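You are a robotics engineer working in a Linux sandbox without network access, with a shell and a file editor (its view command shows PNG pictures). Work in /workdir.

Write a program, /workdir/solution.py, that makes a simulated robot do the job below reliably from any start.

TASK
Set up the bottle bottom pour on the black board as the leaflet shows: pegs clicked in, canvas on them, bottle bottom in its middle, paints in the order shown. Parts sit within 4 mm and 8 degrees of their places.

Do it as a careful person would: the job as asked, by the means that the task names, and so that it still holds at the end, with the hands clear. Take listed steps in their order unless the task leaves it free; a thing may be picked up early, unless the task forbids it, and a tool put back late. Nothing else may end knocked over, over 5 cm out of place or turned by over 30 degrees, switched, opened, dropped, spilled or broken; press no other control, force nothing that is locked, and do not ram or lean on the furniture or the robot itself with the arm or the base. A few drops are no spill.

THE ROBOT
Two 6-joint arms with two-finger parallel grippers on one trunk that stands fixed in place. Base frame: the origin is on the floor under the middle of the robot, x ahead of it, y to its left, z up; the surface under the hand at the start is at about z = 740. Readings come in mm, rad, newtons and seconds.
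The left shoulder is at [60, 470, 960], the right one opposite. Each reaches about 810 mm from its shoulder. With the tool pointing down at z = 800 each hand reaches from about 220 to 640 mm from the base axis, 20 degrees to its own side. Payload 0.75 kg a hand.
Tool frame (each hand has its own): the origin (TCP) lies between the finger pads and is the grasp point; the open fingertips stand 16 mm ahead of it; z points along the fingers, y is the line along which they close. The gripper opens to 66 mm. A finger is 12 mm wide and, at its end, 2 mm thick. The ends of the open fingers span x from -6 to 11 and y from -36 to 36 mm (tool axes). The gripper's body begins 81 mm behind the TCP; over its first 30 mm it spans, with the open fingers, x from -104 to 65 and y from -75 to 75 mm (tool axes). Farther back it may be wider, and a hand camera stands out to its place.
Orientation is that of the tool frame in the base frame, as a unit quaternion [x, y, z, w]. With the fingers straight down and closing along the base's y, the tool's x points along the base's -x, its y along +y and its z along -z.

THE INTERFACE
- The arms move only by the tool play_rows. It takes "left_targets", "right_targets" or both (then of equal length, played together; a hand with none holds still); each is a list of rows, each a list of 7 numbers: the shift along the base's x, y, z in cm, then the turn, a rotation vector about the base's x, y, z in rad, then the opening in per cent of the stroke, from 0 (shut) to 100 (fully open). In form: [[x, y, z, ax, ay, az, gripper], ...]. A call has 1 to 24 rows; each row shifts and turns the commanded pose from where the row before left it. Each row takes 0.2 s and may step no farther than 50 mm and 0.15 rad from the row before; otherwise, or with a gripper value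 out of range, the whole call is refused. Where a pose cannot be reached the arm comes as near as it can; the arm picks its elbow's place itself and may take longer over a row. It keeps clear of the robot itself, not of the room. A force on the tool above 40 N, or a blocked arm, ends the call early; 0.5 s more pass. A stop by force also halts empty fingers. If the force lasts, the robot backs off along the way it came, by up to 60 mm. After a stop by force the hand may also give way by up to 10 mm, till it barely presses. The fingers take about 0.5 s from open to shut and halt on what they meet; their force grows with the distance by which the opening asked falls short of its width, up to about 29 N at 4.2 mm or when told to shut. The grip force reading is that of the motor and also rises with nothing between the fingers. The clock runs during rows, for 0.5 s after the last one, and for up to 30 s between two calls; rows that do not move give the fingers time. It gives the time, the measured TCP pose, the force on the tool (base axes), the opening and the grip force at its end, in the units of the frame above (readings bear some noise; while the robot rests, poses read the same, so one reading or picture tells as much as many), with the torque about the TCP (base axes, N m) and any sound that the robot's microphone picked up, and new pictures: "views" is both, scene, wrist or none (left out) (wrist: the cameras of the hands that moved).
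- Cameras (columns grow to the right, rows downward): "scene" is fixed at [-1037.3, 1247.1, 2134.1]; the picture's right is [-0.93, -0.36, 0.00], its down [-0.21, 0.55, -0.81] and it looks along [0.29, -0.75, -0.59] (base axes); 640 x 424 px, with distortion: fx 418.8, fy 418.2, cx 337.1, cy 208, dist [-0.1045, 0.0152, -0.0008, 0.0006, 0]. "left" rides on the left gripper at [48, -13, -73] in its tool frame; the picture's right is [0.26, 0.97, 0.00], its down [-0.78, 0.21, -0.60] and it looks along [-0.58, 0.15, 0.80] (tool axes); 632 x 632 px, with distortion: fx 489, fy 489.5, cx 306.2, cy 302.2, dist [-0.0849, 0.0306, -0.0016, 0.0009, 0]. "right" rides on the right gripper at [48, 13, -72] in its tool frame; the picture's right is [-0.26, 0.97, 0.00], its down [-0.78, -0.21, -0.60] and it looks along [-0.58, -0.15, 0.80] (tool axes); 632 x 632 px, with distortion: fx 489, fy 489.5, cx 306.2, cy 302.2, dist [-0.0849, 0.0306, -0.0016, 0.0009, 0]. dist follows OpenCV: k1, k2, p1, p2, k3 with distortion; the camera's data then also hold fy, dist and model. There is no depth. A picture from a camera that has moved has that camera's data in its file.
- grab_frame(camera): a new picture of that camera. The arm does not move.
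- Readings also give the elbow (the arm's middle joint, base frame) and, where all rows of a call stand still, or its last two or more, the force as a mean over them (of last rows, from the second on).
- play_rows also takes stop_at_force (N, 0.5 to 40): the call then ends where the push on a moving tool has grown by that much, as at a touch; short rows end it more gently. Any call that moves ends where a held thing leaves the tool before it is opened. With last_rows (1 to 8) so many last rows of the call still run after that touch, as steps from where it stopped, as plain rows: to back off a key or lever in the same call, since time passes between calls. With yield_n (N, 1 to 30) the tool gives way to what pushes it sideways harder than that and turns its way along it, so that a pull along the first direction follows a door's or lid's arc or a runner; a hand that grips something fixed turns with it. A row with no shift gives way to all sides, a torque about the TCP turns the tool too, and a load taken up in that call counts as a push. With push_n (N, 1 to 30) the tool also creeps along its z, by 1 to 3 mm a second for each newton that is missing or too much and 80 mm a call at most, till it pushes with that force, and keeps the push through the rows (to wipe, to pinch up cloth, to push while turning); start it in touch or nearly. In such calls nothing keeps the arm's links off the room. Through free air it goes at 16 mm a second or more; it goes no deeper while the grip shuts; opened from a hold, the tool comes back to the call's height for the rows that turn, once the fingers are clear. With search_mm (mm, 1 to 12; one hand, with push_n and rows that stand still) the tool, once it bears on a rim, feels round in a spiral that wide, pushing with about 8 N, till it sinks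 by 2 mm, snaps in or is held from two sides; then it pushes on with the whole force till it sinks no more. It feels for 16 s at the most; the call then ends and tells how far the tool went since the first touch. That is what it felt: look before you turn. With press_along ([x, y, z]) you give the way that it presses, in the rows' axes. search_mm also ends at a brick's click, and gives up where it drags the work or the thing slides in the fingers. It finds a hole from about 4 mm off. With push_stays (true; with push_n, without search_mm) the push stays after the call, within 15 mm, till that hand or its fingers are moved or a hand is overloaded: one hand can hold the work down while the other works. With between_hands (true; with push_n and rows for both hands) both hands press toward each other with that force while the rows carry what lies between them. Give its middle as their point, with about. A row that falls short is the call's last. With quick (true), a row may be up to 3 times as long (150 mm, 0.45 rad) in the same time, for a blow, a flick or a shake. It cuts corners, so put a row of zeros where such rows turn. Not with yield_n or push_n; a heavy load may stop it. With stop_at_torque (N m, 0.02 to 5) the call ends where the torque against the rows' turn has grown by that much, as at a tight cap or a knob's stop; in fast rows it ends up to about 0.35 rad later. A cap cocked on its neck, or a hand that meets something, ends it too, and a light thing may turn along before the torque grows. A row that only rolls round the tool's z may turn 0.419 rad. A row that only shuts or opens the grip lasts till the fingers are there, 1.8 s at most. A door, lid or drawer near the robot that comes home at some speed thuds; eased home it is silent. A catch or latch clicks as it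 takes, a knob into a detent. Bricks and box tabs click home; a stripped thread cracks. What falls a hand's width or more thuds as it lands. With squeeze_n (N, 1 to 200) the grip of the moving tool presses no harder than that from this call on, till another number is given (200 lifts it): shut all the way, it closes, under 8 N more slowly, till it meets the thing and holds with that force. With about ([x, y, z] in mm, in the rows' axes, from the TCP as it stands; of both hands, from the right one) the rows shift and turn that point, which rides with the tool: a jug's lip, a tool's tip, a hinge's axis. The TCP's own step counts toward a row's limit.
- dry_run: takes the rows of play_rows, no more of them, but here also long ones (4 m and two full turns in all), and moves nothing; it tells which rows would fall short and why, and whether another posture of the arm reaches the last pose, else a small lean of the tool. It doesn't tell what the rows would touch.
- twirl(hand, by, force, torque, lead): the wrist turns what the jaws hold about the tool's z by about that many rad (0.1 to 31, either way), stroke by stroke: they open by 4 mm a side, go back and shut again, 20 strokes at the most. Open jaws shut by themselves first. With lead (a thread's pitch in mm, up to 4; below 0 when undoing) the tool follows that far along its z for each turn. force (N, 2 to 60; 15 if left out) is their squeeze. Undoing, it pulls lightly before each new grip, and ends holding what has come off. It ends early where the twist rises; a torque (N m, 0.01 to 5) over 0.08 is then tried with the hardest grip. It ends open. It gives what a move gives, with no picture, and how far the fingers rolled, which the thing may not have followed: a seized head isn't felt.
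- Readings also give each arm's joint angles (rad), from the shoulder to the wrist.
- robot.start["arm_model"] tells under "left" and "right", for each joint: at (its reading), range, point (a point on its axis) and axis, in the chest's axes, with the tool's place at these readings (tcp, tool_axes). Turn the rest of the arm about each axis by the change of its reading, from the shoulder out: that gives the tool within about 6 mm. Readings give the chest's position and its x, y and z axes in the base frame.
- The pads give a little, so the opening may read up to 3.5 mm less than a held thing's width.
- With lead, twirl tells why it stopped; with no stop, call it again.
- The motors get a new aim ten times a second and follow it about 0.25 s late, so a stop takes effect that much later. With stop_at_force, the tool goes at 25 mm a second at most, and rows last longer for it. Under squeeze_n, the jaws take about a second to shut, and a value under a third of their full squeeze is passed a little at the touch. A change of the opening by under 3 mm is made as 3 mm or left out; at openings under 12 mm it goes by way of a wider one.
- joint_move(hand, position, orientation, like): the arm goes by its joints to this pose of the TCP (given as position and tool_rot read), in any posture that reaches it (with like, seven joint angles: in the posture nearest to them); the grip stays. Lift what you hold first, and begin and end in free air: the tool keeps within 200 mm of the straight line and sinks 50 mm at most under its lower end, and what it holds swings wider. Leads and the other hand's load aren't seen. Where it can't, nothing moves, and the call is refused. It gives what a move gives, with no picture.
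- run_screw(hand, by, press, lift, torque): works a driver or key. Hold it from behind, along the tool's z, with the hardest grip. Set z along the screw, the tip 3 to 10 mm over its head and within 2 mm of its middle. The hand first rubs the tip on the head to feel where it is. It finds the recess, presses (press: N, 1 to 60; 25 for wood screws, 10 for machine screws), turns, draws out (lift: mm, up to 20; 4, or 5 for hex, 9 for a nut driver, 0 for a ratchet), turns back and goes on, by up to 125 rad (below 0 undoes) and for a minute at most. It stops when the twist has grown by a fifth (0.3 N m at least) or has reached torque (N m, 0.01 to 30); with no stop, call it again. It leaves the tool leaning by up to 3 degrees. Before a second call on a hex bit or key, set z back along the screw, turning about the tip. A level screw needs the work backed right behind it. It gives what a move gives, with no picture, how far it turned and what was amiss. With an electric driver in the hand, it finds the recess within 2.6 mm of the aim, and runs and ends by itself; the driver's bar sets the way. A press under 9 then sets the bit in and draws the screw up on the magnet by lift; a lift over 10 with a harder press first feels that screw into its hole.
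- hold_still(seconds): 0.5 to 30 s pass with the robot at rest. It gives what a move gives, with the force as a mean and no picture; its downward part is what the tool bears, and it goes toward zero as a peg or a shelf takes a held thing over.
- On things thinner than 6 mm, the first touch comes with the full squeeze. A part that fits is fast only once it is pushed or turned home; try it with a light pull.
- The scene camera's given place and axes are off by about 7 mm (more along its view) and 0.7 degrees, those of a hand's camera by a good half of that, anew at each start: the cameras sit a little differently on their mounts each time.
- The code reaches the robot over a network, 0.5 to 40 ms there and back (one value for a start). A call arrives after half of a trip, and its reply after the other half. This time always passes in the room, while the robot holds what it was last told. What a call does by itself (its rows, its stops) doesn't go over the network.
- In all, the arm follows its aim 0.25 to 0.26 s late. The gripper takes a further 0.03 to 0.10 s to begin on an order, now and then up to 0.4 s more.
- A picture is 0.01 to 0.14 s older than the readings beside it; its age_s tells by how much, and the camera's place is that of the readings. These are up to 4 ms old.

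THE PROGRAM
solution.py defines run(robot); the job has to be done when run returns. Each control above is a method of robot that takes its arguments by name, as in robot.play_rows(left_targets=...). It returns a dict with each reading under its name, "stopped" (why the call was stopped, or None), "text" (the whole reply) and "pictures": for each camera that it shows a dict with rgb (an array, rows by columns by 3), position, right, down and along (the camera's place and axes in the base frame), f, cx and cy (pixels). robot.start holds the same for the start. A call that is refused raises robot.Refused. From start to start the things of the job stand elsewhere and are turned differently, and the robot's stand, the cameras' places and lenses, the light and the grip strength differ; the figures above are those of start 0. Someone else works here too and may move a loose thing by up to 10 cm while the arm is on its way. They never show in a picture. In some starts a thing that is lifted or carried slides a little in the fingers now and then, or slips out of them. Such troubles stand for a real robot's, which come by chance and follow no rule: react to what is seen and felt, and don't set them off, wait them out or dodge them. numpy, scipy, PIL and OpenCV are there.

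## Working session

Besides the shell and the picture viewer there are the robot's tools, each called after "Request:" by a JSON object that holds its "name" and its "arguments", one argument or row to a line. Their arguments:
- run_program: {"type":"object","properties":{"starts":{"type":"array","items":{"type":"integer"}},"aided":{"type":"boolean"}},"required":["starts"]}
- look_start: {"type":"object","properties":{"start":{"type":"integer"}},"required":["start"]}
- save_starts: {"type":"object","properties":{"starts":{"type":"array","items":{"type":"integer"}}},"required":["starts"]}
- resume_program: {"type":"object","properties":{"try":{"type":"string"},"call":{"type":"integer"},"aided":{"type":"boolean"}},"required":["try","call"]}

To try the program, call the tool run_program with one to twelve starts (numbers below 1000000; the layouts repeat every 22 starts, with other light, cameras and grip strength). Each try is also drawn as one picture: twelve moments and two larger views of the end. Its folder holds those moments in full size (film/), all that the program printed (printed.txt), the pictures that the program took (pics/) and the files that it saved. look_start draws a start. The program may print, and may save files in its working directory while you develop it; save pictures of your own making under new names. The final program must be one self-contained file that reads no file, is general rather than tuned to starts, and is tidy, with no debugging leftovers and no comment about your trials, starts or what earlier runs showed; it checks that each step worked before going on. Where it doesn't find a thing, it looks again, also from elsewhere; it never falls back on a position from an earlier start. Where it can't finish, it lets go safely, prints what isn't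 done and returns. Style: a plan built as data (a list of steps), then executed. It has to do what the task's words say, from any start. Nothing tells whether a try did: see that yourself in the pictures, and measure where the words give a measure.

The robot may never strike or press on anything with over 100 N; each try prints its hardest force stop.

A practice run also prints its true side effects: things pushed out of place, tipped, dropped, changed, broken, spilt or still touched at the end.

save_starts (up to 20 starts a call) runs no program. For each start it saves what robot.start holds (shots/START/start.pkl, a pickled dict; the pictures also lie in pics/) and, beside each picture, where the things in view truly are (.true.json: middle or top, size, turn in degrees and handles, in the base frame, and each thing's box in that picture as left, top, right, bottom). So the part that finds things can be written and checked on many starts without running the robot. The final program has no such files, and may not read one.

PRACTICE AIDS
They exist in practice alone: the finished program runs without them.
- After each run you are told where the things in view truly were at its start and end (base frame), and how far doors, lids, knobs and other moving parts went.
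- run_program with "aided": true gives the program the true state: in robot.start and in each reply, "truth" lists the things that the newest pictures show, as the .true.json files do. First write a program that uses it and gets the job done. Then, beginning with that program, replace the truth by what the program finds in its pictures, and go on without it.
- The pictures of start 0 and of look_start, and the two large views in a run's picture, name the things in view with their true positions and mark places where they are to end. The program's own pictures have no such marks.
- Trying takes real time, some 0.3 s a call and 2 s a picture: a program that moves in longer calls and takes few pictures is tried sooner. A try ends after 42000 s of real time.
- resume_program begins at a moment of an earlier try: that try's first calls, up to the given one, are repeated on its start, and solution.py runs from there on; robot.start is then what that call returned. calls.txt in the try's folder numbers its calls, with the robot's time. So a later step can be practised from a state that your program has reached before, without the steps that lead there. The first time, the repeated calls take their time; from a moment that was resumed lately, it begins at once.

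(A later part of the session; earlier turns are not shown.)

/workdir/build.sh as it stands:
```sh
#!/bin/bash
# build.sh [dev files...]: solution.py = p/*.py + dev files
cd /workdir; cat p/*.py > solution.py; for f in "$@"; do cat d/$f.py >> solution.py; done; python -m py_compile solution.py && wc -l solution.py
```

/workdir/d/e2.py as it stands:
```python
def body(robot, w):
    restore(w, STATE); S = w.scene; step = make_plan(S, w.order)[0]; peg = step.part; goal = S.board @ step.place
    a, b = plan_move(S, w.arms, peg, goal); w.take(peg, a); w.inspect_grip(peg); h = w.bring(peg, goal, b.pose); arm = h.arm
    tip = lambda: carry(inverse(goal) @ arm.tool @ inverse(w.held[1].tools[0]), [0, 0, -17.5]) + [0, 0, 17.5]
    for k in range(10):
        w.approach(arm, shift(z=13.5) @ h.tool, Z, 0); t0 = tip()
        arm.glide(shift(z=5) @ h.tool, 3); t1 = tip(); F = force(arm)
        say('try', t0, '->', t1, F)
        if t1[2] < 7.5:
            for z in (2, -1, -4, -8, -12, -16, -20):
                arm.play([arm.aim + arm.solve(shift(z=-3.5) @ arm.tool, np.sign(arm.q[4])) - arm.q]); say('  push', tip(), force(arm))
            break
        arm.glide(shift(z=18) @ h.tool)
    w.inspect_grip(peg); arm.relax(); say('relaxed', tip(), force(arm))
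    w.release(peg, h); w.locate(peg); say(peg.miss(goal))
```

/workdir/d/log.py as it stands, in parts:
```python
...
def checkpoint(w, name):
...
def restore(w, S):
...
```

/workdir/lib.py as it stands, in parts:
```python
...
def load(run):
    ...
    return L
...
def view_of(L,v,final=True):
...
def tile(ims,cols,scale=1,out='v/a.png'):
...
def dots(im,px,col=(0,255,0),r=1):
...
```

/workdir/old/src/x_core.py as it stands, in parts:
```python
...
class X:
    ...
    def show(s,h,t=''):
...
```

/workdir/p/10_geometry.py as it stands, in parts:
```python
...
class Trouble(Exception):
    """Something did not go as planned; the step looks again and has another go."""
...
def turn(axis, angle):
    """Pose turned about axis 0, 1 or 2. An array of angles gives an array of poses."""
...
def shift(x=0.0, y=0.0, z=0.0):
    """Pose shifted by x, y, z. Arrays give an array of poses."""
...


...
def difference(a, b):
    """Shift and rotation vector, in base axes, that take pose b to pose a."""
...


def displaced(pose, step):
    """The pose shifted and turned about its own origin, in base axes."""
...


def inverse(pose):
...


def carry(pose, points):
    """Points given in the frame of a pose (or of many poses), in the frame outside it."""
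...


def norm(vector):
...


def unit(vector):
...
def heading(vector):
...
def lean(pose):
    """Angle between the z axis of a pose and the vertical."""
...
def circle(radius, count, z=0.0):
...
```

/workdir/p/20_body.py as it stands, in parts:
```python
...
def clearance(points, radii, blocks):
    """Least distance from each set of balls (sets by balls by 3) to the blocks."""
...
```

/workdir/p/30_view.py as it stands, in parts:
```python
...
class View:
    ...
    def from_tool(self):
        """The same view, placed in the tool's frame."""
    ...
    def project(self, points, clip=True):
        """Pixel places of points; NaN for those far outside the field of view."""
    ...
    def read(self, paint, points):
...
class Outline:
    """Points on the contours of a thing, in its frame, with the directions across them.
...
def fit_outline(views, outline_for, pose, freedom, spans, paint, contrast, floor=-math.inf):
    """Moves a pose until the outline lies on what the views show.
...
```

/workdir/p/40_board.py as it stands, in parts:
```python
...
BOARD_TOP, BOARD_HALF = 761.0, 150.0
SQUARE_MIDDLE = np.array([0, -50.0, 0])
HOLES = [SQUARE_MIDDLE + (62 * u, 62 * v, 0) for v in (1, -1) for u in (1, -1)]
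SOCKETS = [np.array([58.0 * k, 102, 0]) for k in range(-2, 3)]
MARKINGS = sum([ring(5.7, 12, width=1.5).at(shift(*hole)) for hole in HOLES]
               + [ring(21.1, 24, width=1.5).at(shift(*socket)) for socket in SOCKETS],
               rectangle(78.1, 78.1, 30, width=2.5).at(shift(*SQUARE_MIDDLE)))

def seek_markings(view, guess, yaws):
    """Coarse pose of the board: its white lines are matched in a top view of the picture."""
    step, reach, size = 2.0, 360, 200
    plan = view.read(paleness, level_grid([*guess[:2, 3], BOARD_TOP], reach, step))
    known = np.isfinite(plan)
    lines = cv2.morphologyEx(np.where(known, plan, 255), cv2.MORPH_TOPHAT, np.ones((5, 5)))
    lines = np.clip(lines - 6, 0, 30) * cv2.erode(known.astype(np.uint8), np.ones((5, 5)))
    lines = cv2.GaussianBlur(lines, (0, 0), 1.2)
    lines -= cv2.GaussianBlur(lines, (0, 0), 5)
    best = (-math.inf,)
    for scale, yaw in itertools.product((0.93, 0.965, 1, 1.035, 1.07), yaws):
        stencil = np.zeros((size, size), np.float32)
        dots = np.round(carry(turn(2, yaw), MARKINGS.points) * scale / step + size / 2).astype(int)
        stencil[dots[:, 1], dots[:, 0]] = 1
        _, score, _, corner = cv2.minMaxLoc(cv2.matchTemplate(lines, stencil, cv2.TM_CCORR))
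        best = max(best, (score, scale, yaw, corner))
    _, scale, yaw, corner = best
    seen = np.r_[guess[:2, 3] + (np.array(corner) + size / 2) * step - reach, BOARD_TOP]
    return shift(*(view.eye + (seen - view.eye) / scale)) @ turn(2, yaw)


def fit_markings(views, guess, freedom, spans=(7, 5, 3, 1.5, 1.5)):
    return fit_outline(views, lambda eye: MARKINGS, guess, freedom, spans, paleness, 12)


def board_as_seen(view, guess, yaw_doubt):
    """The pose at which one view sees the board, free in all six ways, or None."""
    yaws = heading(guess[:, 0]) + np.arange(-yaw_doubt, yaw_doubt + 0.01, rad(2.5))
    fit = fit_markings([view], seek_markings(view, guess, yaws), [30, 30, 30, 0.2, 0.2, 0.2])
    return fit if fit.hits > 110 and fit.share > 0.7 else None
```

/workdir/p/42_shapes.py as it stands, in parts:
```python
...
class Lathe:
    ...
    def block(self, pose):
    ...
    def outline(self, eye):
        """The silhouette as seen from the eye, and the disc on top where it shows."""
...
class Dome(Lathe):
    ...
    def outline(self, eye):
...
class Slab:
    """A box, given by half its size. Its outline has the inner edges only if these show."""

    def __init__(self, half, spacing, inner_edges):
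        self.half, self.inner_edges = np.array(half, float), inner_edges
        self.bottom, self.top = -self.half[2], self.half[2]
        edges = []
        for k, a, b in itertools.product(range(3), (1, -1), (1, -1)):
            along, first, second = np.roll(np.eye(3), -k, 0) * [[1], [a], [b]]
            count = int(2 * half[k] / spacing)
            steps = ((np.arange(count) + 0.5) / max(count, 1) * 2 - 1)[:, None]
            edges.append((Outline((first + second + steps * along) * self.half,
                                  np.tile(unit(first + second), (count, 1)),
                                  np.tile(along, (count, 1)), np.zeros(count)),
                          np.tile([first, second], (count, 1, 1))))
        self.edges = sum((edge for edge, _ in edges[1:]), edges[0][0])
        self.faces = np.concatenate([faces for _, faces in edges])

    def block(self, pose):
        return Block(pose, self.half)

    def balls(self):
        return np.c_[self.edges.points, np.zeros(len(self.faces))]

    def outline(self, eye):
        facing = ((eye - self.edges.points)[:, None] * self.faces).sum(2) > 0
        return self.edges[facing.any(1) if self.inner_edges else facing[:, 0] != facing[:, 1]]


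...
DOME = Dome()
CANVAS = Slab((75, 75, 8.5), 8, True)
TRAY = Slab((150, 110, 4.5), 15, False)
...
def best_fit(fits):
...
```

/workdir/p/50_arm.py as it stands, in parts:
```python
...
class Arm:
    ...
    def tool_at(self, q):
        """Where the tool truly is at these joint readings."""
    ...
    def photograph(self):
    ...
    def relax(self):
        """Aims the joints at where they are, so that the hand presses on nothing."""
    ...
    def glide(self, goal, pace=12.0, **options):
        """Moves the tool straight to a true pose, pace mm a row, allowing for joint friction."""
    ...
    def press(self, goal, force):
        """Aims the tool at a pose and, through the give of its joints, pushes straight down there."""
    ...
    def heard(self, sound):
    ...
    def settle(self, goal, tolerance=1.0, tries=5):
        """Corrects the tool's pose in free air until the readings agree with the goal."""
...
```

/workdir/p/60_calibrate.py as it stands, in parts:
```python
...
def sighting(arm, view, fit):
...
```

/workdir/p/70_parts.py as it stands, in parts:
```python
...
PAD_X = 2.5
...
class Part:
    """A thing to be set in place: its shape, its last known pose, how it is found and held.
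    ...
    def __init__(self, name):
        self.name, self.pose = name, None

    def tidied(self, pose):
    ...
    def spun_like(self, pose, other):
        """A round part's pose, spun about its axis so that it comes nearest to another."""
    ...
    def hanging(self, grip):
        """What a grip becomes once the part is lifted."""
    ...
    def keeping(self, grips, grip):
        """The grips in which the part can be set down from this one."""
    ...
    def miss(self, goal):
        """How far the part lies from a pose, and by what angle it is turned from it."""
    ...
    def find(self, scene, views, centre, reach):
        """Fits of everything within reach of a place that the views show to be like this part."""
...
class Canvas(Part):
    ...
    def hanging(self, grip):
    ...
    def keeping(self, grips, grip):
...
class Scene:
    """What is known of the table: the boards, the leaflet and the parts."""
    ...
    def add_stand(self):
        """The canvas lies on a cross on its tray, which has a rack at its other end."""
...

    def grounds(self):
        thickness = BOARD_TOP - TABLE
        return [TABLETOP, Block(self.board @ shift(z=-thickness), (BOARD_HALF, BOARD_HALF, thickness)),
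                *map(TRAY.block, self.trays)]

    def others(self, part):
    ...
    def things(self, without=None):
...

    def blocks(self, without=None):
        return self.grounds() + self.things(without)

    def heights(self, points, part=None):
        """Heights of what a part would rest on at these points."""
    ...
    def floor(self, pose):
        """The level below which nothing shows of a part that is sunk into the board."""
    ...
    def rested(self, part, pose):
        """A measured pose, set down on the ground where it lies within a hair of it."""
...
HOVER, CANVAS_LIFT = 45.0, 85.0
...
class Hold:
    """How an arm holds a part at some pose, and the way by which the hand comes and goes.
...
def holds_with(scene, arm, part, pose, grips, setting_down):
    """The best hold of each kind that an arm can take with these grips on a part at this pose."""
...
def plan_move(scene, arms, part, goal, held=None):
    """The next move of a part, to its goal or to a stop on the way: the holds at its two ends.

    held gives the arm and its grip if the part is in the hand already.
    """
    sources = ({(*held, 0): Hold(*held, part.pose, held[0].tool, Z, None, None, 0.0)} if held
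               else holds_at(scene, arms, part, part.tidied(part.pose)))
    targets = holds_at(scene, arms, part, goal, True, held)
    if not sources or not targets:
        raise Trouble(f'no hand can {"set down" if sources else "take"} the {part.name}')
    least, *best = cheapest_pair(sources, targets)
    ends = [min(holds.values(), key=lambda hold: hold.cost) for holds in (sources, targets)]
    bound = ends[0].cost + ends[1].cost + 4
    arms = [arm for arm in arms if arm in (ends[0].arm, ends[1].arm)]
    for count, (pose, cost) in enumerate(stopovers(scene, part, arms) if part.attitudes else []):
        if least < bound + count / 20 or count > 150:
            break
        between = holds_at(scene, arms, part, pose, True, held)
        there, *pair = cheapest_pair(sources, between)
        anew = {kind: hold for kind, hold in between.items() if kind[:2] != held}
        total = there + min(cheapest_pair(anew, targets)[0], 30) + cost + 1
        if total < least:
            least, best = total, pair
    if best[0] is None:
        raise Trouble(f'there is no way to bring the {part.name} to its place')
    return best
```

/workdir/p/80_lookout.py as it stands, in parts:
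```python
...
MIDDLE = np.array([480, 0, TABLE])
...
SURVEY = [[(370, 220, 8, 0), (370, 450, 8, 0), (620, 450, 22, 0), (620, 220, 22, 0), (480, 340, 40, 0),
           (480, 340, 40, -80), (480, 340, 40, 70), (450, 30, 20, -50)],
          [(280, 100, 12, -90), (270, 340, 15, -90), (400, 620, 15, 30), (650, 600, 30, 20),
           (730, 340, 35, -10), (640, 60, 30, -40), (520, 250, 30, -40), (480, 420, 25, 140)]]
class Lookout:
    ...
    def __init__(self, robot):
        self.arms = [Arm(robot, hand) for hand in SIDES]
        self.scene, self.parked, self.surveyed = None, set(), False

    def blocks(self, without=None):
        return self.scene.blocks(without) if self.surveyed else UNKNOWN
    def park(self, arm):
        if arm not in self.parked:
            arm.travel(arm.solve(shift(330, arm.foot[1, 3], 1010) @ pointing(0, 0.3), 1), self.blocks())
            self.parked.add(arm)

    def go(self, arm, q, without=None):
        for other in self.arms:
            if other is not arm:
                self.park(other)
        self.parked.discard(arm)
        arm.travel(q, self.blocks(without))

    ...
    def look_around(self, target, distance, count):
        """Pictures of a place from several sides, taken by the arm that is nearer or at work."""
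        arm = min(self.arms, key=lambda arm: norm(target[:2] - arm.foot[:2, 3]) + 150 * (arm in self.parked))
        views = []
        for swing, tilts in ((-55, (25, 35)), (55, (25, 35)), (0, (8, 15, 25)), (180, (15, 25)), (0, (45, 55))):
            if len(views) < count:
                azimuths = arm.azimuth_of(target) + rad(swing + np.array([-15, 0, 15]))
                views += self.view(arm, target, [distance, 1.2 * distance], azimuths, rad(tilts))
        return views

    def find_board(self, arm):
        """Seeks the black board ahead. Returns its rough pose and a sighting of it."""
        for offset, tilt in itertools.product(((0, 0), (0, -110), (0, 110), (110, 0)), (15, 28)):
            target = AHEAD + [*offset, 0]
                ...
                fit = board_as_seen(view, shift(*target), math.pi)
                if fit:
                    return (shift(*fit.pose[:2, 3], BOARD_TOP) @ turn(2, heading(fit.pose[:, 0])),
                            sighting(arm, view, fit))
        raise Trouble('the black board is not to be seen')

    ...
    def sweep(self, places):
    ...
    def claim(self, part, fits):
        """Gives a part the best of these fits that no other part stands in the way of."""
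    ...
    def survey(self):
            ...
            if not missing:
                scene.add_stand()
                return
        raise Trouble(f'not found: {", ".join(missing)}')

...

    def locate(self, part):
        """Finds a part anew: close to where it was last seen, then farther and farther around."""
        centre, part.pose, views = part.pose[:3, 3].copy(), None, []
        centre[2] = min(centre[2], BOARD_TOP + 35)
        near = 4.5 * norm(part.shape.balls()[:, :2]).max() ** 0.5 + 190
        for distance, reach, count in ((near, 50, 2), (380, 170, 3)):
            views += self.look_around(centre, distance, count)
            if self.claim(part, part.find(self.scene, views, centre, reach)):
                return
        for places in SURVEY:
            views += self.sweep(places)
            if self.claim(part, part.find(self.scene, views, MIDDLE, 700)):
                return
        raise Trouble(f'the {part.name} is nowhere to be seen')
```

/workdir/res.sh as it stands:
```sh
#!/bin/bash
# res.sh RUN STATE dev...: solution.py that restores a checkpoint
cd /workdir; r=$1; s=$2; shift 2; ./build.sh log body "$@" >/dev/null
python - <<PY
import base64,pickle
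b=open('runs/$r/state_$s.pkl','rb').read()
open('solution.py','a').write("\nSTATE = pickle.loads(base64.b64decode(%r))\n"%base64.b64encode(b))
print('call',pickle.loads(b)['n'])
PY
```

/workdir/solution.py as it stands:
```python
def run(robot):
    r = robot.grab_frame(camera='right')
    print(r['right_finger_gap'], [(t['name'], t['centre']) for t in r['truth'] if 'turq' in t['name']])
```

```bash
cd /workdir
python - <<'E'
import re
def sub(f,a,b,c=1):
    s=open(f).read(); assert a in s,(f,a); open(f,'w').write(s.replace(a,b,c))
sub('p/42_shapes.py','''    """A box, given by half its size. Its outline has the inner edges only if these show."""

    def __init__(self, half, spacing, inner_edges):
        self.half, self.inner_edges = np.array(half, float), inner_edges
''','''    """A box, given by half its size. Its outline has the inner edges only if these show."""

    def __init__(self, half, spacing, inner_edges, bevel=0.0):
        self.half, self.inner_edges = np.array(half, float), inner_edges
''')
sub('p/42_shapes.py','Outline((first + second + steps * along) * self.half,','Outline((first + second + steps * along) * (self.half - bevel),')
sub('p/42_shapes.py','CANVAS = Slab((75, 75, 8.5), 8, True)','CANVAS = Slab((75, 75, 8.5), 6, True, bevel=np.array([0.3, 0.3, 0.8]))')
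sub('p/40_board.py','''def fit_markings(views, guess, freedom, spans=(7, 5, 3, 1.5, 1.5)):
    return fit_outline(views, lambda eye: MARKINGS, guess, freedom, spans, paleness, 12)


def board_as_seen(view, guess, yaw_doubt):''','''def fit_markings(views, guess, freedom, spans, covers):
    """Fits the board's pose to those of its markings that no block of covers hides."""
    def uncovered(eye):
        rays = MARKINGS.points + np.multiply.outer(np.arange(1, 130, 5), unit(eye - MARKINGS.points))
        return MARKINGS[clearance(np.swapaxes(rays @ guess[:3, :3].T + guess[:3, 3], 0, 1), 0, covers) > 2]

    return fit_outline(views, uncovered, guess, freedom, spans, paleness, 12)


def board_as_seen(view, guess, yaw_doubt):''')
sub('p/40_board.py','''    fit = fit_markings([view], seek_markings(view, guess, yaws), [30, 30, 30, 0.2, 0.2, 0.2])
''','''    fit = fit_markings([view], seek_markings(view, guess, yaws), [30] * 3 + [0.2] * 3,
                       (7, 5, 3, 1.5, 1.5), [])
''')
sub('p/70_parts.py','''        self.name, self.pose = name, None
''','''        self.name, self.pose, self.whereabouts = name, None, None

    def lose(self, pose):
        """Forgets the pose, but for where to begin the search."""
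        self.pose, self.whereabouts = None, np.minimum(pose[:3, 3], [math.inf, math.inf, BOARD_TOP + 35])
''')
sub('p/70_parts.py','''    def grounds(self):''','''    def move_board(self, pose):
        """The board takes along what stands on it."""
        for part in self.others(None):
            if self.heights(part.pose[:3, 3]) > BOARD_TOP - 1:
                part.pose = pose @ inverse(self.board) @ part.pose
        self.board = pose

    def grounds(self):''')
sub('p/70_parts.py','Hold(*held, part.pose, held[0].tool, Z, None, None, 0.0)','Hold(*held, None, held[0].tool, Z, None, None, 0.0)')
s=open('p/80_lookout.py').read()
a=s.index('    def locate(self, part):')
s=s[:a]+'''    def locate(self, part):
        """Finds a lost part: close to where it was last seen, then farther and farther around."""
        views = []
        for distance, reach, count in ((210 + part.shape.radius, 50, 2), (380, 170, 3)):
            views += self.look_around(part.whereabouts, distance, count)
            if self.claim(part, part.find(self.scene, views, part.whereabouts, reach)):
                return
        for places in SURVEY:
            views += self.sweep(places)
            if self.claim(part, part.find(self.scene, views, MIDDLE, 700)):
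                return
        raise Trouble(f'the {part.name} is nowhere to be seen')

    def confirm(self, part, views, pose):
        """Gives a part the pose at which the views show it, which has to be close to this one."""
        fit = part.fit(views, pose, [4, 4, 0.7, 0.1, 0.1, 0.15], (5, 3, 2, 1.2, 1.2), self.scene.floor(pose))
        if fit.share < 0.6 or fit.hits < 12 or norm(difference(fit.pose, pose)[:3]) > 6:
            part.lose(pose)
            raise Trouble(f'the {part.name} is not where it was thought to be')
        part.pose = self.scene.rested(part, fit.pose)

    def track_board(self, views, covers=()):
        """Follows the board by what the views show of its markings; seeks it if these are gone."""
        scene, freedom = self.scene, [2, 2, 0, 0, 0, 0.005]
        fit = fit_markings(views, scene.board, freedom, (3, 2, 1.2), [*scene.things(), *covers])
        if fit.in_sight < 25:
            return
        if fit.share < 0.5:
            views = self.look_around(scene.board[:3, 3], 400, 3)
            yaws = heading(scene.board[:, 0]) + rad(np.arange(-40, 41, 2.5))
            seen = [seek_markings(view, scene.board, yaws)[:, [0, 3]] for view in views]
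            guesses = [shift(*pose[:2, 1], BOARD_TOP) @ turn(2, heading(pose[:, 0])) for pose in seen]
            fit = best_fit(fit_markings(views, guess, 10 * np.array(freedom), (7, 5, 3, 1.5, 1.5), [])
                           for guess in [scene.board, *guesses])
            if fit.hits > 100:
                scene.move_board(fit.pose)
            raise Trouble('the black board was not where it was thought to be')
        scene.move_board(fit.pose)


'''
s=s.replace('''        arm = min(self.arms, key=lambda arm: norm(target[:2] - arm.foot[:2, 3]) + 150 * (arm in self.parked))
''','''        arm = min((arm for arm in self.arms if not len(arm.load)),
                  key=lambda arm: norm(target[:2] - arm.foot[:2, 3]) + 150 * (arm in self.parked))
''')
s=s.replace('''                scene.add_stand()
                return''','''                scene.add_stand()
                self.surveyed = True
                return''')
s=s.replace('''    def blocks(self, without=None):
        return self.scene.blocks(without) if self.surveyed else UNKNOWN''','''    def blocks(self):
        return self.scene.blocks() if self.surveyed else UNKNOWN''').replace('def go(self, arm, q, without=None):','def go(self, arm, q):').replace('self.blocks(without))','self.blocks())')
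open('p/80_lookout.py','w').write(s)
sub('p/70_parts.py','''    def blocks(self, without=None):
        return self.grounds() + self.things(without)''','''    def blocks(self):
        return self.grounds() + self.things()''')
sub('p/42_shapes.py','''        self.bottom, self.top = -self.half[2], self.half[2]
''','''        self.bottom, self.top, self.radius = -half[2], half[2], half[0]
''')
E
cat > p/85_worker.py <<'E'
# ------------------------------------------------------------------------------ handling

class Worker(Lookout):
    """Takes parts, carries them and sets them down, and checks each of these by sight."""

    def __init__(self, robot):
        super().__init__(robot)
        self.held = self.grip = None
        self.way_out = None

    def approach(self, arm, goal, tolerance):
        """Goes to a pose a bit at a time, and no farther if something holds the hand back."""
        start = arm.tool
        step = difference(goal, start)
        count = math.ceil(norm(step[:3]) / 9)
        for k in range(count):
            pose = displaced(start, step * (k + 1) / count)
            if arm.glide(pose, 4.5) or norm(difference(pose, arm.tool)[:3]) > 6:
                raise Trouble(f'something is in the way of the {arm.hand} hand')
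        arm.settle(goal, tolerance)

    def withdraw(self):
        """Takes the hand back the way by which it came among the things."""
        if self.way_out:
            (arm, pose), self.way_out = self.way_out, None
            if not self.held:
                arm.grip(max(arm.opening, self.opening))
            arm.glide(pose, 6)

    def take(self, part, hold):
        """Picks a part up, making sure at each stage that it still is where it was."""
        arm, grips = hold.arm, hold.grips
        self.go(arm, hold.hover)
        arm.grip(grips.opening)
        self.way_out, self.opening = (arm, arm.tool), grips.opening
        self.confirm(part, [arm.photograph()], hold.pose)
        for distance, tolerance in ((20, 2.0), (0, 1.3)):
            correction = part.pose @ inverse(hold.pose)
            self.approach(arm, shift(*hold.way * distance) @ correction @ hold.tool, tolerance)
            self.confirm(part, [arm.photograph()], part.pose)
        grip = part.hanging(inverse(part.pose) @ arm.tool)
        arm.grip(0, part.squeeze)
        part.lose(part.pose)
        if not -5 < arm.gap - grips.width < 4 + 8 * (part is self.scene.canvas):
            raise Trouble(f'the fingers missed the {part.name}')
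        self.keep(arm, part, grips, part.hanging(inverse(hold.pose) @ hold.tool))
        self.way_out = arm, correction @ arm.tool_at(hold.lifted)
        self.withdraw()

    def keep(self, arm, part, grips, grip):
        self.held, self.grip = (arm, part.keeping(grips, grip)), grip
        balls = part.shape.balls()
        arm.load = np.c_[carry(inverse(grip), balls[:, :3]), balls[:, 3]]

    def let_go(self, part):
        arm, grips = self.held
        part.lose(arm.tool @ inverse(self.grip))
        self.held, arm.load = None, np.zeros((0, 4))
        arm.grip(grips.opening)

    def inspect_grip(self, part):
        """Looks at how the part lies in the hand. Returns the view."""
        arm, grips = self.held
        if arm.gap < grips.width - 8:
            self.let_go(part)
            raise Trouble(f'the {part.name} has slipped from the fingers')
        view = arm.photograph()
        pivot = shift(PAD_X, 0, FINGERTIP - 6)
        poses = pivot @ turn(1, rad([0, -20, 20, -40, 40])) @ inverse(pivot) @ inverse(self.grip)
        fit = best_fit(part.fit([view.from_tool()], pose, [4, 0.7, 4, 0.03, 0.25, 0.03], (5, 3, 2, 1, 1))
                       for pose in poses)
        if fit.share > 0.5 and fit.hits > 12:
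            self.keep(arm, part, grips, inverse(part.spun_like(fit.pose, poses[0])))
        return view

    def realign(self, part, hold):
        """Looks at the part in the hand and at the board, and corrects a hold for what has shifted."""
        board, grip = self.scene.board, self.grip
        view = self.inspect_grip(part)
        self.track_board([view], [part.shape.block(view.tool @ inverse(self.grip))])
        pose = self.scene.board @ inverse(board) @ hold.pose
        tool = pose @ self.grip @ inverse(hold.pose @ grip) @ hold.tool
        change = difference(tool, hold.tool)
        if norm(change[:3]) > 5 or norm(change[3:]) > 0.1:
            raise Trouble(f'the {part.name} has slid in the fingers')
        hold.pose, hold.tool = pose, tool

    def bring(self, part, goal, pose):
        """Carries the part in the hand over a pose, or wherever is best on the way to its goal.

        Returns the hold that sets it down there.
        """
        self.inspect_grip(part)
        arm, grips = self.held
        holds = {} if pose is None else holds_with(self.scene, arm, part, pose, grips, True)
        hold = next(iter(holds.values()), None)
        if hold is None or hold.cost > 5:
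            _, hold = plan_move(self.scene, self.arms, part, goal, self.held)
        self.go(arm, hold.lifted)
        self.way_out, self.opening = (arm, arm.tool), grips.opening
        self.realign(part, hold)
        return hold

    def release(self, part, hold):
        """Opens the fingers, withdraws the hand and looks at where the part has come to rest."""
        arm = hold.arm
        self.let_go(part)
        self.way_out = arm, shift(*hold.way * HOVER) @ arm.tool
        self.withdraw()
        view = arm.photograph()
        self.confirm(part, [view], hold.pose)
        self.track_board([view])

    def set_down(self, part, hold):
        self.approach(hold.arm, shift(z=18) @ hold.tool, 2.0)
        self.realign(part, hold)
        self.approach(hold.arm, hold.tool, 1.3)

    def plug_in(self, part, hold):
        """Feels for the hole with the pin of a peg, then pushes harder and harder until it clicks."""
        arm = hold.arm
        for offset in [0 * Z, 0 * Z, *circle(1.5, 5), *circle(3, 8)]:
            self.approach(arm, shift(*offset + 15 * Z) @ hold.tool, 2.0)
            self.realign(part, hold)
            self.approach(arm, shift(*offset + 13.5 * Z) @ hold.tool, 1.3)
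            arm.glide(shift(*offset + 5 * Z) @ hold.tool, 3)
            reached = difference(arm.tool, hold.tool)[:3]
            if reached[2] < 9.2:
                break
        else:
            raise Trouble(f'the {part.name} does not find its hole')
        for push in (8, 15, 22, 29):
            if arm.press(shift(*reached[:2]) @ hold.tool, push) or arm.heard('snap'):
                break
        part.clicked = arm.heard('snap')
        arm.relax()

    def lay_down(self, part, hold):
        """Sets the hanging edge of the canvas on the far pegs, then lowers the edge that is held."""
        arm = hold.arm
        pitch = math.asin(-hold.tool[2, 2])
        hinge = hold.pose @ shift(69.5, 0, CANVAS.bottom)
        tilted = hinge @ turn(1, pitch) @ inverse(hinge) @ hold.pose @ self.grip
        self.approach(arm, shift(z=10) @ tilted, 1.3)
        self.approach(arm, tilted, 1.3)
        self.approach(arm, hold.tool, 1.3)

    def advance(self, step):
        """Moves a part to its goal, or to a stop on the way there."""
        part, goal, pose = step.part, self.scene.board @ step.place, None
        if not self.held:
            source, target = plan_move(self.scene, self.arms, part, goal)
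            self.take(part, source)
            pose = target.pose
        hold = self.bring(part, goal, pose)
        arrived = norm(hold.pose[:3, 3] - goal[:3, 3]) < 6
        (step.seat if arrived else Worker.set_down)(self, part, hold)
        self.release(part, hold)

    def in_place(self, step):
        if step.part.pose is None:
            return False
        distance, angle = step.part.miss(self.scene.board @ step.place)
        return distance < 2.5 and angle < rad(5)

    def work_on(self, step):
        """Works on a step until it is done, or has been tried too often."""
        for _ in range(12):
            try:
                self.withdraw()
                if step.part.pose is None and not self.held:
                    self.locate(step.part)
                if self.in_place(step):
                    return
                self.advance(step)
            except Trouble as trouble:
                report(trouble)
        raise Trouble(f'the {step.part.name} cannot be set in place')


def report(trouble):
    print(f'Trying again: {trouble}.')


@dataclass
class Step:
    """A part, its place in the frame of the board and the way in which it is seated there."""
    part: Part
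    place: np.ndarray
    seat: callable


def make_plan(scene, paints):
    return [*(Step(peg, shift(*hole + 6.5 * Z), Worker.plug_in) for peg, hole in zip(scene.pegs, HOLES)),
            Step(scene.canvas, shift(*SQUARE_MIDDLE + 32.5 * Z), Worker.lay_down),
            Step(scene.dome, shift(*SQUARE_MIDDLE + 53.5 * Z), Worker.set_down),
            *(Step(scene.pots[paint], shift(*socket + 13 * Z), Worker.set_down)
              for paint, socket in zip(paints, SOCKETS))]


E
cat > d/trace.py <<'E'
def traced(cls, name, show):
    f = getattr(cls, name)
    def g(self, *a, **k):
        try: r = f(self, *a, **k)
        except Trouble:
            t = show(self, 'FAIL', *a, **k)
            if t: say(t)
            raise
        t = show(self, r, *a, **k)
        if t: say(t)
        return r
    setattr(cls, name, g)
def force(a): return np.array(a.reply[a.hand + '_force']).round()
VERBOSE = False
traced(Arm, 'glide', lambda a, r, goal, *x, **k: VERBOSE and '    #%d glide err %s F%s gap %.1f' % (a.robot.n, fmt(difference(a.tool, goal)), force(a), a.gap))
traced(Arm, 'press', lambda a, r, goal, f: '  #%d press %d %s F%s' % (a.robot.n, f, difference(a.tool, goal)[:3], force(a)))
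traced(Arm, 'grip', lambda a, r, o, *x, **k: o == 0 and '  #%d shut gap %.1f' % (a.robot.n, a.gap))
traced(Worker, 'approach', lambda w, r, a, goal, tol: (VERBOSE or norm(difference(a.tool, goal)[:3]) > tol + 0.3) and '  #%d approach err %s' % (a.robot.n, fmt(difference(a.tool, goal))))
LAST = []
_fit = Part.fit
def fit(*a, **k): r = _fit(*a, **k); LAST.append(r); del LAST[:-5]; return r
Part.fit = fit
def _confirmed(w, r, part, views, pose):
    for v in views: w.arms[0].robot.views[v.number]['part'] = (part.name, LAST[-1].pose)
    return '  v%d confirm %s %s %d/%d' % (views[0].number, r or '', fmt(difference(LAST[-1].pose, pose)), LAST[-1].hits, LAST[-1].in_sight)
traced(Lookout, 'confirm', _confirmed)
_inspect = Worker.inspect_grip
def inspect(w, part):
    before = inverse(w.grip); v = _inspect(w, part); f = best_fit(LAST); say('  v%d in hand %s %d/%d gap %.1f' % (v.number, fmt(difference(inverse(w.grip), before)), f.hits, f.in_sight, w.held[0].gap)); w.arms[0].robot.views[-1]['held'] = (part.name, inverse(w.grip)); return v
Worker.inspect_grip = inspect
_marks = fit_markings
def fit_markings(views, guess, freedom, spans, covers):
    f = _marks(views, guess, freedom, spans, covers); d = difference(f.pose, guess)
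    if covers and (VERBOSE or f.in_sight >= 25 and (f.share < 0.75 or norm(d[:3]) > 1)): say('  v%d board %s %d/%d' % (views[0].number, fmt(d), f.hits, f.in_sight))
    return f
def describe(h): return '%s g%d tilt %.0f cost %.1f' % (h.arm.hand, h.grips.width, 180 - np.degrees(lean(h.tool)), h.cost)
traced(Worker, 'locate', lambda w, r, part: part.pose is not None and '  v%d located %s lean %.0f' % (len(w.arms[0].robot.views) - 1, part.pose[:3, 3], np.degrees(lean(part.pose))))
_plan_move = plan_move
def plan_move(scene, arms, part, goal, held=None):
    a, b = _plan_move(scene, arms, part, goal, held); say(' plan', part.name, 'held' if held else describe(a), '->', describe(b), 'GOAL' if norm(b.pose[:3, 3] - goal[:3, 3]) < 1 else b.pose[:3, 3].round()); return a, b
def report(trouble): say('!!', trouble)
E
cat > d/e1.py <<'E'
def body(robot, w):
    global VERBOSE
    restore(w, STATE); S = w.scene; VERBOSE = True
    step = make_plan(S, w.order)[4]
    try: w.advance(step)
    except Trouble as e: say(e); w.withdraw()
    if not w.held:
        if step.part.pose is not None: say('miss', np.round(step.part.miss(S.board @ step.place), 2)); step.part.lose(step.part.pose)
        w.locate(step.part); say(fmt(difference(step.part.pose, S.board @ step.place)))
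    checkpoint(w, step.part.name)
E
cat > show.py <<'E'
"""show.py RUN scale cols v1 v2 ... [crop=x0,y0,size] [plain]: views with the markings and the part drawn in"""
from lib import *
L=load(sys.argv[1]); ims=[]; crop=[a for a in sys.argv if a.startswith('crop=')]; plain='plain' in sys.argv
S=Scene(L['board'])
for k in [int(a) for a in sys.argv[4:] if a.isdigit()]:
    v=L['views'][k]; w=view_of(L,v,False); im=np.ascontiguousarray(w.rgb)
    if not plain:
        dots(im,w.project(MARKINGS.at(L['board']).points),(0,255,0))
        for key in ('held','part'):
          if key in v:
            p=[p for p in S.parts if p.name==v[key][0]][0]; P=w.tool@v[key][1] if key=='held' else v[key][1]
            dots(im,w.project(p.shape.outline(carry(inverse(P),w.eye)).at(P).points),(255,0,255) if key=='part' else (0,255,255),2)
    if crop: x,y,s=map(int,crop[0][5:].split(',')); im=np.ascontiguousarray(im[y:y+s,x:x+s])
    cv2.putText(im,str(k),(5,25),0,0.8,(255,0,255),2); ims.append(im)
tile(ims,int(sys.argv[3]),float(sys.argv[2]))
E
./res.sh 023_start0 peg_4 trace e1
```

```text
call 395
```

Request:
{"name": "resume_program", "arguments": {
  "try": "023_start0",
  "call": 395
}}

```text
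start 0: the program ran to its end; ended at 570 s after 55 calls; force stops 0; side effects: bp canvas is still touched; picture: runs/025_start0/film.png
truly, at the start (base frame, mm): black pouring board middle [436.0, -47.0, 750.0], turned -91.0 degrees; small blank canvas middle [495.0, 250.0, 787.0], turned -91.0 degrees; small bottle bottom middle [338.0, -253.0, 762.0], turned -73.0 degrees; navy paint pot middle [395.0, -517.0, 760.0], turned 4.0 degrees; white paint pot middle [486.0, -294.0, 775.0], turned -133.0 degrees; turquoise paint pot middle [583.0, -441.0, 775.0], turned 34.0 degrees; green paint pot middle [348.0, -350.0, 775.0], turned -91.0 degrees; yellow paint pot middle [499.0, -393.0, 775.0], turned 24.0 degrees; red peg middle [384.0, 318.0, 758.0], turned -78.0 degrees; red peg middle [522.0, 125.0, 749.0], turned -108.0 degrees; paint pot board middle [448.0, -350.0, 744.0], turned -90.0 degrees; canvas board middle [445.0, 252.0, 759.0], turned -91.0 degrees; pouring leaflet middle [786.0, -30.0, 873.0], turned -93.0 degrees
truly, at the end (base frame, mm): black pouring board middle [436.0, -47.0, 750.0], turned -91.0 degrees; small blank canvas middle [381.0, -37.0, 843.0], turned -93.0 degrees; small bottle bottom middle [338.0, -253.0, 762.0], turned -73.0 degrees; navy paint pot middle [395.0, -517.0, 760.0], turned 4.0 degrees; white paint pot middle [486.0, -294.0, 775.0], turned -133.0 degrees; turquoise paint pot middle [583.0, -441.0, 775.0], turned 34.0 degrees; green paint pot middle [348.0, -350.0, 775.0], turned -91.0 degrees; yellow paint pot middle [499.0, -393.0, 775.0], turned 24.0 degrees; red peg middle [447.0, 14.0, 768.0], turned 83.0 degrees; red peg middle [445.0, -109.0, 768.0], turned 136.0 degrees; red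 peg middle [321.0, -108.0, 768.0], turned -103.0 degrees; canvas board middle [445.0, 252.0, 759.0], turned -91.0 degrees; pouring leaflet middle [786.0, -30.0, 873.0], turned -93.0 degrees; paint pot board middle [448.0, -350.0, 744.0], turned -90.0 degrees
```

```bash
cd /workdir && cat runs/025_start0/dev.txt
```

```text
 plan canvas left g17 tilt 66 cost 2.2 -> left g17 tilt 64 cost 2.4 GOAL
  v0 confirm  [0.8 -0.4 0.4 | -0.2 -0.0 -0.3] 51/51
    #404 glide err [-0.1 1.8 -0.8 | 0.5 0.0 -0.1] F[3. 2. 2.] gap 36.1
    #405 glide err [-0.4 0.0 -1.6 | 0.3 0.3 0.1] F[-2.  1.  4.] gap 36.1
    #406 glide err [-0.7 0.4 -1.1 | 0.3 0.5 0.1] F[-5.  1.  5.] gap 36.1
  #406 approach err [-0.7 0.4 -1.1 | 0.3 0.5 0.1]
  v1 confirm  [-0.6 0.8 0.3 | 0.2 -0.2 -0.3] 47/52
    #408 glide err [-0.5 0.7 -1.0 | 0.0 0.1 0.0] F[3. 1. 3.] gap 36.1
    #409 glide err [-0.4 0.9 -0.8 | -0.0 0.4 0.1] F[0. 1. 4.] gap 36.1
    #410 glide err [-0.2 0.6 0.6 | 0.1 0.4 0.0] F[ 7.  2. -8.] gap 36.1
  #410 approach err [-0.2 0.6 0.6 | 0.1 0.4 0.0]
  v2 confirm  [0.4 -0.2 -0.2 | -0.1 0.4 -0.3] 47/51
  #412 shut gap 22.1
    #413 glide err [-0.8 0.8 -0.4 | 0.1 -0.4 -0.2] F[14.  0. -8.] gap 16.2
  v3 in hand [1.7 -1.8 4.1 | 1.5 -1.2 -0.1] 39/43 gap 16.2
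#417 REFUSED joint_move it found no way there; nothing moved
#420 REFUSED joint_move it found no way there; nothing moved
  v4 in hand [3.4 0.3 -3.1 | -0.3 1.9 0.2] 40/42 gap 16.2
  v4 board [-0.7 -0.1 0.0 | 0.0 0.0 0.0] 8/66
#428 REFUSED joint_move it found no way there; nothing moved
the black board was not where it was thought to be
    #450 glide err [0.1 1.5 -3.5 | 0.5 0.4 0.4] F[-9.  7.  4.] gap 16.2
== checkpoint canvas call 450
```

```bash
cd /workdir && python show.py 025_start0 0.8 3 0 2 3 4 5 6
```

```text
(no output)
```

View /workdir/v/a.png

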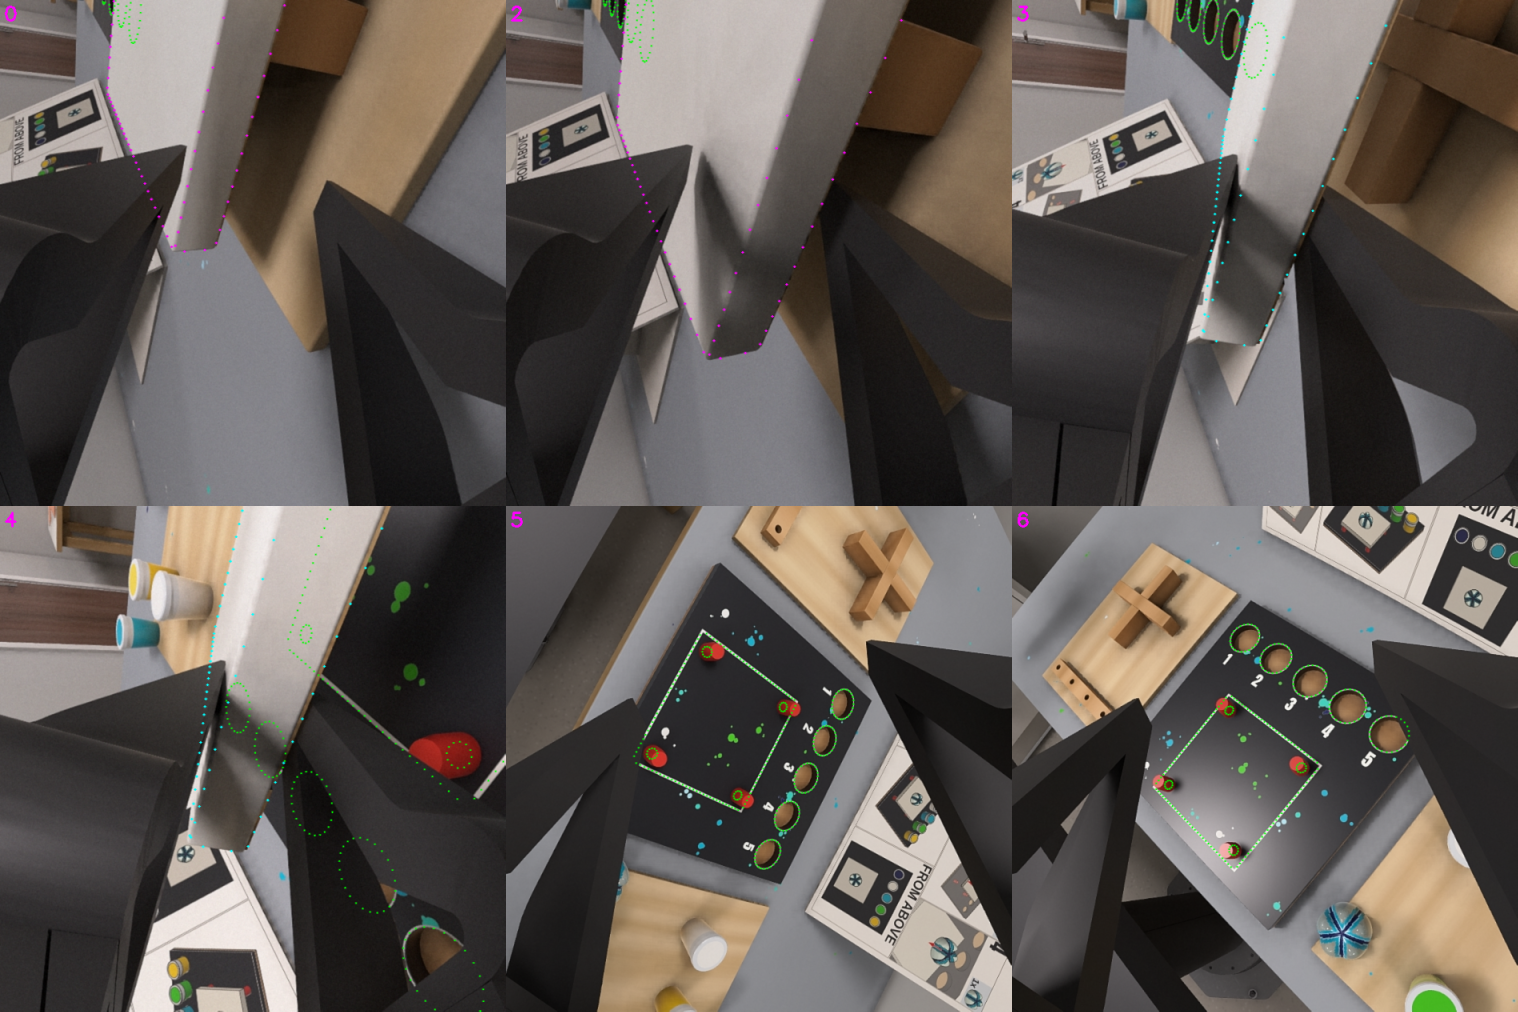

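```bash
cd /workdir && cat > ed.py <<'E'
def sub(f,a,b,c=1):
    import glob
    f=glob.glob('/workdir/p/%s*.py'%f)[0] if len(f)==2 else f
    s=open(f).read(); assert a in s,(f,a); open(f,'w').write(s.replace(a,b,c))
def cut(f,a,b,new):
    import glob
    f=glob.glob('/workdir/p/%s*.py'%f)[0] if len(f)==2 else f
    s=open(f).read(); i=s.index(a); j=s.index(b,i+1) if b else len(s); open(f,'w').write(s[:i]+new+s[j:])
E
python - <<'E'
from ed import *
cut('40','        rays = MARKINGS.points +','    return fit_outline(views, uncovered','''        shares = np.linspace(0.005, 0.95, 60)[:, None]
        rays = MARKINGS.points[:, None] * (1 - shares) + eye * shares
        return MARKINGS[clearance(carry(guess, rays), 0, covers) > 2]

''')
cut('80','    def track_board(',None,'''    def track_board(self, views, covers=()):
        """Follows the board by what the views show of its markings."""
        scene = self.scene
        fit = fit_markings(views, scene.board, [2, 2, 0, 0, 0, 0.005], (3, 2, 1.2), [*scene.things(), *covers])
        if fit.in_sight >= 25 and fit.share > 0.6:
            scene.move_board(fit.pose)
        elif fit.in_sight >= 25 and fit.share < 0.4 and self.board_state == 'known':
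            self.board_state = 'lost'
            raise Trouble('the black board is not where it was thought to be')

    def locate_board(self):
        scene = self.scene
        views = self.look_around(scene.board[:3, 3], 400, 3)
        yaws = heading(scene.board[:, 0]) + rad(np.arange(-40, 41, 2.5))
        guesses = [scene.board] + [seek_markings(view, scene.board, yaws) for view in views]
        fit = best_fit(fit_markings(views, on_table(guess), [20, 20, 0, 0, 0, 0.1], (7, 5, 3, 1.5, 1.5), [])
                       for guess in guesses)
        if fit.share < 0.35:
            raise Trouble('the black board is not to be seen')
        scene.move_board(fit.pose)
        self.board_state = 'just seen'


''')
sub('80','''                    return (shift(*fit.pose[:2, 3], BOARD_TOP) @ turn(2, heading(fit.pose[:, 0])),
                            sighting(arm, view, fit))''','''                    return on_table(fit.pose), sighting(arm, view, fit)''')
sub('80','''        self.scene, self.parked, self.surveyed = None, set(), False
''','''        self.scene, self.parked, self.surveyed = None, set(), False
        self.board_state = 'known'
''')
sub('40','def seek_markings(','''def on_table(board):
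    return shift(*board[:2, 3], BOARD_TOP) @ turn(2, heading(board[:, 0]))


def seek_markings(''')
sub('85','''                self.withdraw()
                if step.part.pose''','''                self.withdraw()
                if self.board_state == 'lost':
                    self.locate_board()
                if step.part.pose''')
sub('85','''        self.let_go(part)
        self.way_out = arm, shift''','''        self.let_go(part)
        self.board_state = 'known'
        self.way_out = arm, shift''')
E
./res.sh 023_start0 peg_4 trace e1
```

```text
call 395
```

Request:
{"name": "resume_program", "arguments": {
  "try": "023_start0",
  "call": 395
}}

```text
start 0: the program ran to its end; ended at 538 s after 40 calls; force stops 0; side effects: bp canvas is still touched; picture: runs/026_start0/film.png
truly, at the start (base frame, mm): black pouring board middle [436.0, -47.0, 750.0], turned -91.0 degrees; small blank canvas middle [495.0, 250.0, 787.0], turned -91.0 degrees; small bottle bottom middle [338.0, -253.0, 762.0], turned -73.0 degrees; navy paint pot middle [395.0, -517.0, 760.0], turned 4.0 degrees; white paint pot middle [486.0, -294.0, 775.0], turned -133.0 degrees; turquoise paint pot middle [583.0, -441.0, 775.0], turned 34.0 degrees; green paint pot middle [348.0, -350.0, 775.0], turned -91.0 degrees; yellow paint pot middle [499.0, -393.0, 775.0], turned 24.0 degrees; red peg middle [384.0, 318.0, 758.0], turned -78.0 degrees; red peg middle [522.0, 125.0, 749.0], turned -108.0 degrees; paint pot board middle [448.0, -350.0, 744.0], turned -90.0 degrees; canvas board middle [445.0, 252.0, 759.0], turned -91.0 degrees; pouring leaflet middle [786.0, -30.0, 873.0], turned -93.0 degrees
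truly, at the end (base frame, mm): black pouring board middle [436.0, -47.0, 750.0], turned -91.0 degrees; small blank canvas middle [382.0, -36.0, 844.0], turned -93.0 degrees; small bottle bottom middle [338.0, -253.0, 762.0], turned -73.0 degrees; navy paint pot middle [395.0, -517.0, 760.0], turned 4.0 degrees; white paint pot middle [486.0, -294.0, 775.0], turned -133.0 degrees; turquoise paint pot middle [583.0, -441.0, 775.0], turned 34.0 degrees; green paint pot middle [348.0, -350.0, 775.0], turned -91.0 degrees; yellow paint pot middle [499.0, -393.0, 775.0], turned 24.0 degrees; red peg middle [447.0, 14.0, 768.0], turned 83.0 degrees; canvas board middle [445.0, 252.0, 759.0], turned -91.0 degrees; paint pot board middle [448.0, -350.0, 744.0], turned -90.0 degrees; pouring leaflet middle [786.0, -30.0, 873.0], turned -93.0 degrees
```

```bash
cd /workdir && tail -n +11 runs/026_start0/dev.txt
```

```text
    #411 glide err [0.4 0.1 -0.2 | 0.0 -0.2 0.2] F[12.  1. -9.] gap 36.1
  #411 approach err [0.4 0.1 -0.2 | 0.0 -0.2 0.2]
  v2 confirm  [0.2 0.1 -0.2 | -0.0 0.4 -0.3] 46/52
  #413 shut gap 23.2
    #414 glide err [-0.1 -0.4 -0.3 | 0.3 -0.6 -0.1] F[14. -0. -7.] gap 16.2
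  v3 in hand [1.5 -1.7 2.7 | 1.5 -1.5 -0.2] 38/42 gap 16.2
#418 REFUSED joint_move it found no way there; nothing moved
#421 REFUSED joint_move it found no way there; nothing moved
  v4 in hand [4.3 0.2 -3.7 | -0.4 1.3 0.3] 39/42 gap 16.2
  v4 board [-0.4 -0.1 0.0 | 0.0 0.0 -0.0] 8/8
    #427 glide err [-1.9 0.1 -3.0 | 0.2 0.1 -0.0] F[-9.  8.  4.] gap 16.2
    #428 glide err [-1.4 0.2 -2.5 | 0.5 -0.1 -0.3] F[-9.  8.  4.] gap 16.2
    #429 glide err [-0.5 0.4 -0.9 | -0.0 -0.2 -0.0] F[-7.  7.  4.] gap 16.2
  #429 approach err [-0.5 0.4 -0.9 | -0.0 -0.2 -0.0]
    #430 glide err [-0.2 -0.6 -0.5 | 0.1 0.5 0.4] F[-8.  7.  4.] gap 16.2
    #431 glide err [-0.9 -1.4 0.2 | -0.2 0.1 -0.2] F[-9.  6.  4.] gap 16.2
    #432 glide err [-1.8 -0.1 0.5 | -0.3 0.1 -0.1] F[ 9. -9. -9.] gap 16.2
    #433 glide err [0.0 -0.3 0.7 | 0.0 -0.1 0.1] F[-9.  5.  4.] gap 16.2
  #433 approach err [0.0 -0.3 0.7 | 0.0 -0.1 0.1]
    #434 glide err [0.2 -1.7 5.8 | -0.4 -0.0 0.2] F[ 1. -2.  6.] gap 16.2
  #434 approach err [0.0 -15.9 55.0 | 0.5 -0.1 0.2]
something is in the way of the left hand
    #435 glide err [0.7 1.6 -3.4 | 0.2 -0.1 -0.2] F[11. -8. -9.] gap 16.2
== checkpoint canvas call 435
```

```bash
cd /workdir && python - <<'E'
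from ed import *
sub('85','''        self.approach(arm, tilted, 1.3)
''','''        self.approach(arm, tilted, 1.3)
        arm.grip(0, 5)
''')
sub('d/e1.py',"    try: w.advance(step)","""    _lg = w.let_go
    def lg(p):
        v = w.held[0].photograph(); f = p.fit([v], S.board @ step.place, [4, 4, 0.7, 0.1, 0.1, 0.15], (5, 3, 2, 1.2, 1.2)); say('before release', fmt(difference(f.pose, S.board @ step.place)), f.share); _lg(p)
        v = w.arms[0].photograph(); f = p.fit([v], S.board @ step.place, [4, 4, 0.7, 0.1, 0.1, 0.15], (5, 3, 2, 1.2, 1.2)); say('after release', fmt(difference(f.pose, S.board @ step.place)), f.share)
    w.let_go = lg
    try: w.advance(step)""")
E
./res.sh 023_start0 peg_4 trace e1
```

```text
call 395
```

Request:
{"name": "resume_program", "arguments": {
  "try": "023_start0",
  "call": 395
}}

```text
start 0: the program ran to its end; ended at 516 s after 28 calls; force stops 0; side effects: bp canvas is still touched; picture: runs/027_start0/film.png
truly, at the start (base frame, mm): black pouring board middle [436.0, -47.0, 750.0], turned -91.0 degrees; small blank canvas middle [495.0, 250.0, 787.0], turned -91.0 degrees; small bottle bottom middle [338.0, -253.0, 762.0], turned -73.0 degrees; navy paint pot middle [395.0, -517.0, 760.0], turned 4.0 degrees; white paint pot middle [486.0, -294.0, 775.0], turned -133.0 degrees; turquoise paint pot middle [583.0, -441.0, 775.0], turned 34.0 degrees; green paint pot middle [348.0, -350.0, 775.0], turned -91.0 degrees; yellow paint pot middle [499.0, -393.0, 775.0], turned 24.0 degrees; red peg middle [384.0, 318.0, 758.0], turned -78.0 degrees; red peg middle [522.0, 125.0, 749.0], turned -108.0 degrees; paint pot board middle [448.0, -350.0, 744.0], turned -90.0 degrees; canvas board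 middle [445.0, 252.0, 759.0], turned -91.0 degrees; pouring leaflet middle [786.0, -30.0, 873.0], turned -93.0 degrees
truly, at the end (base frame, mm): black pouring board middle [436.0, -47.0, 750.0], turned -91.0 degrees; small blank canvas middle [380.0, -28.0, 831.0], turned -97.0 degrees; small bottle bottom middle [338.0, -253.0, 762.0], turned -73.0 degrees; navy paint pot middle [395.0, -517.0, 760.0], turned 4.0 degrees; white paint pot middle [486.0, -294.0, 775.0], turned -133.0 degrees; turquoise paint pot middle [583.0, -441.0, 775.0], turned 34.0 degrees; green paint pot middle [348.0, -350.0, 775.0], turned -91.0 degrees; yellow paint pot middle [499.0, -393.0, 775.0], turned 24.0 degrees; red peg middle [447.0, 14.0, 768.0], turned 83.0 degrees; red peg middle [446.0, -111.0, 768.0], turned 135.0 degrees; canvas board middle [445.0, 252.0, 759.0], turned -91.0 degrees; paint pot board middle [448.0, -350.0, 744.0], turned -90.0 degrees; pouring leaflet middle [786.0, -30.0, 873.0], turned -93.0 degrees
```

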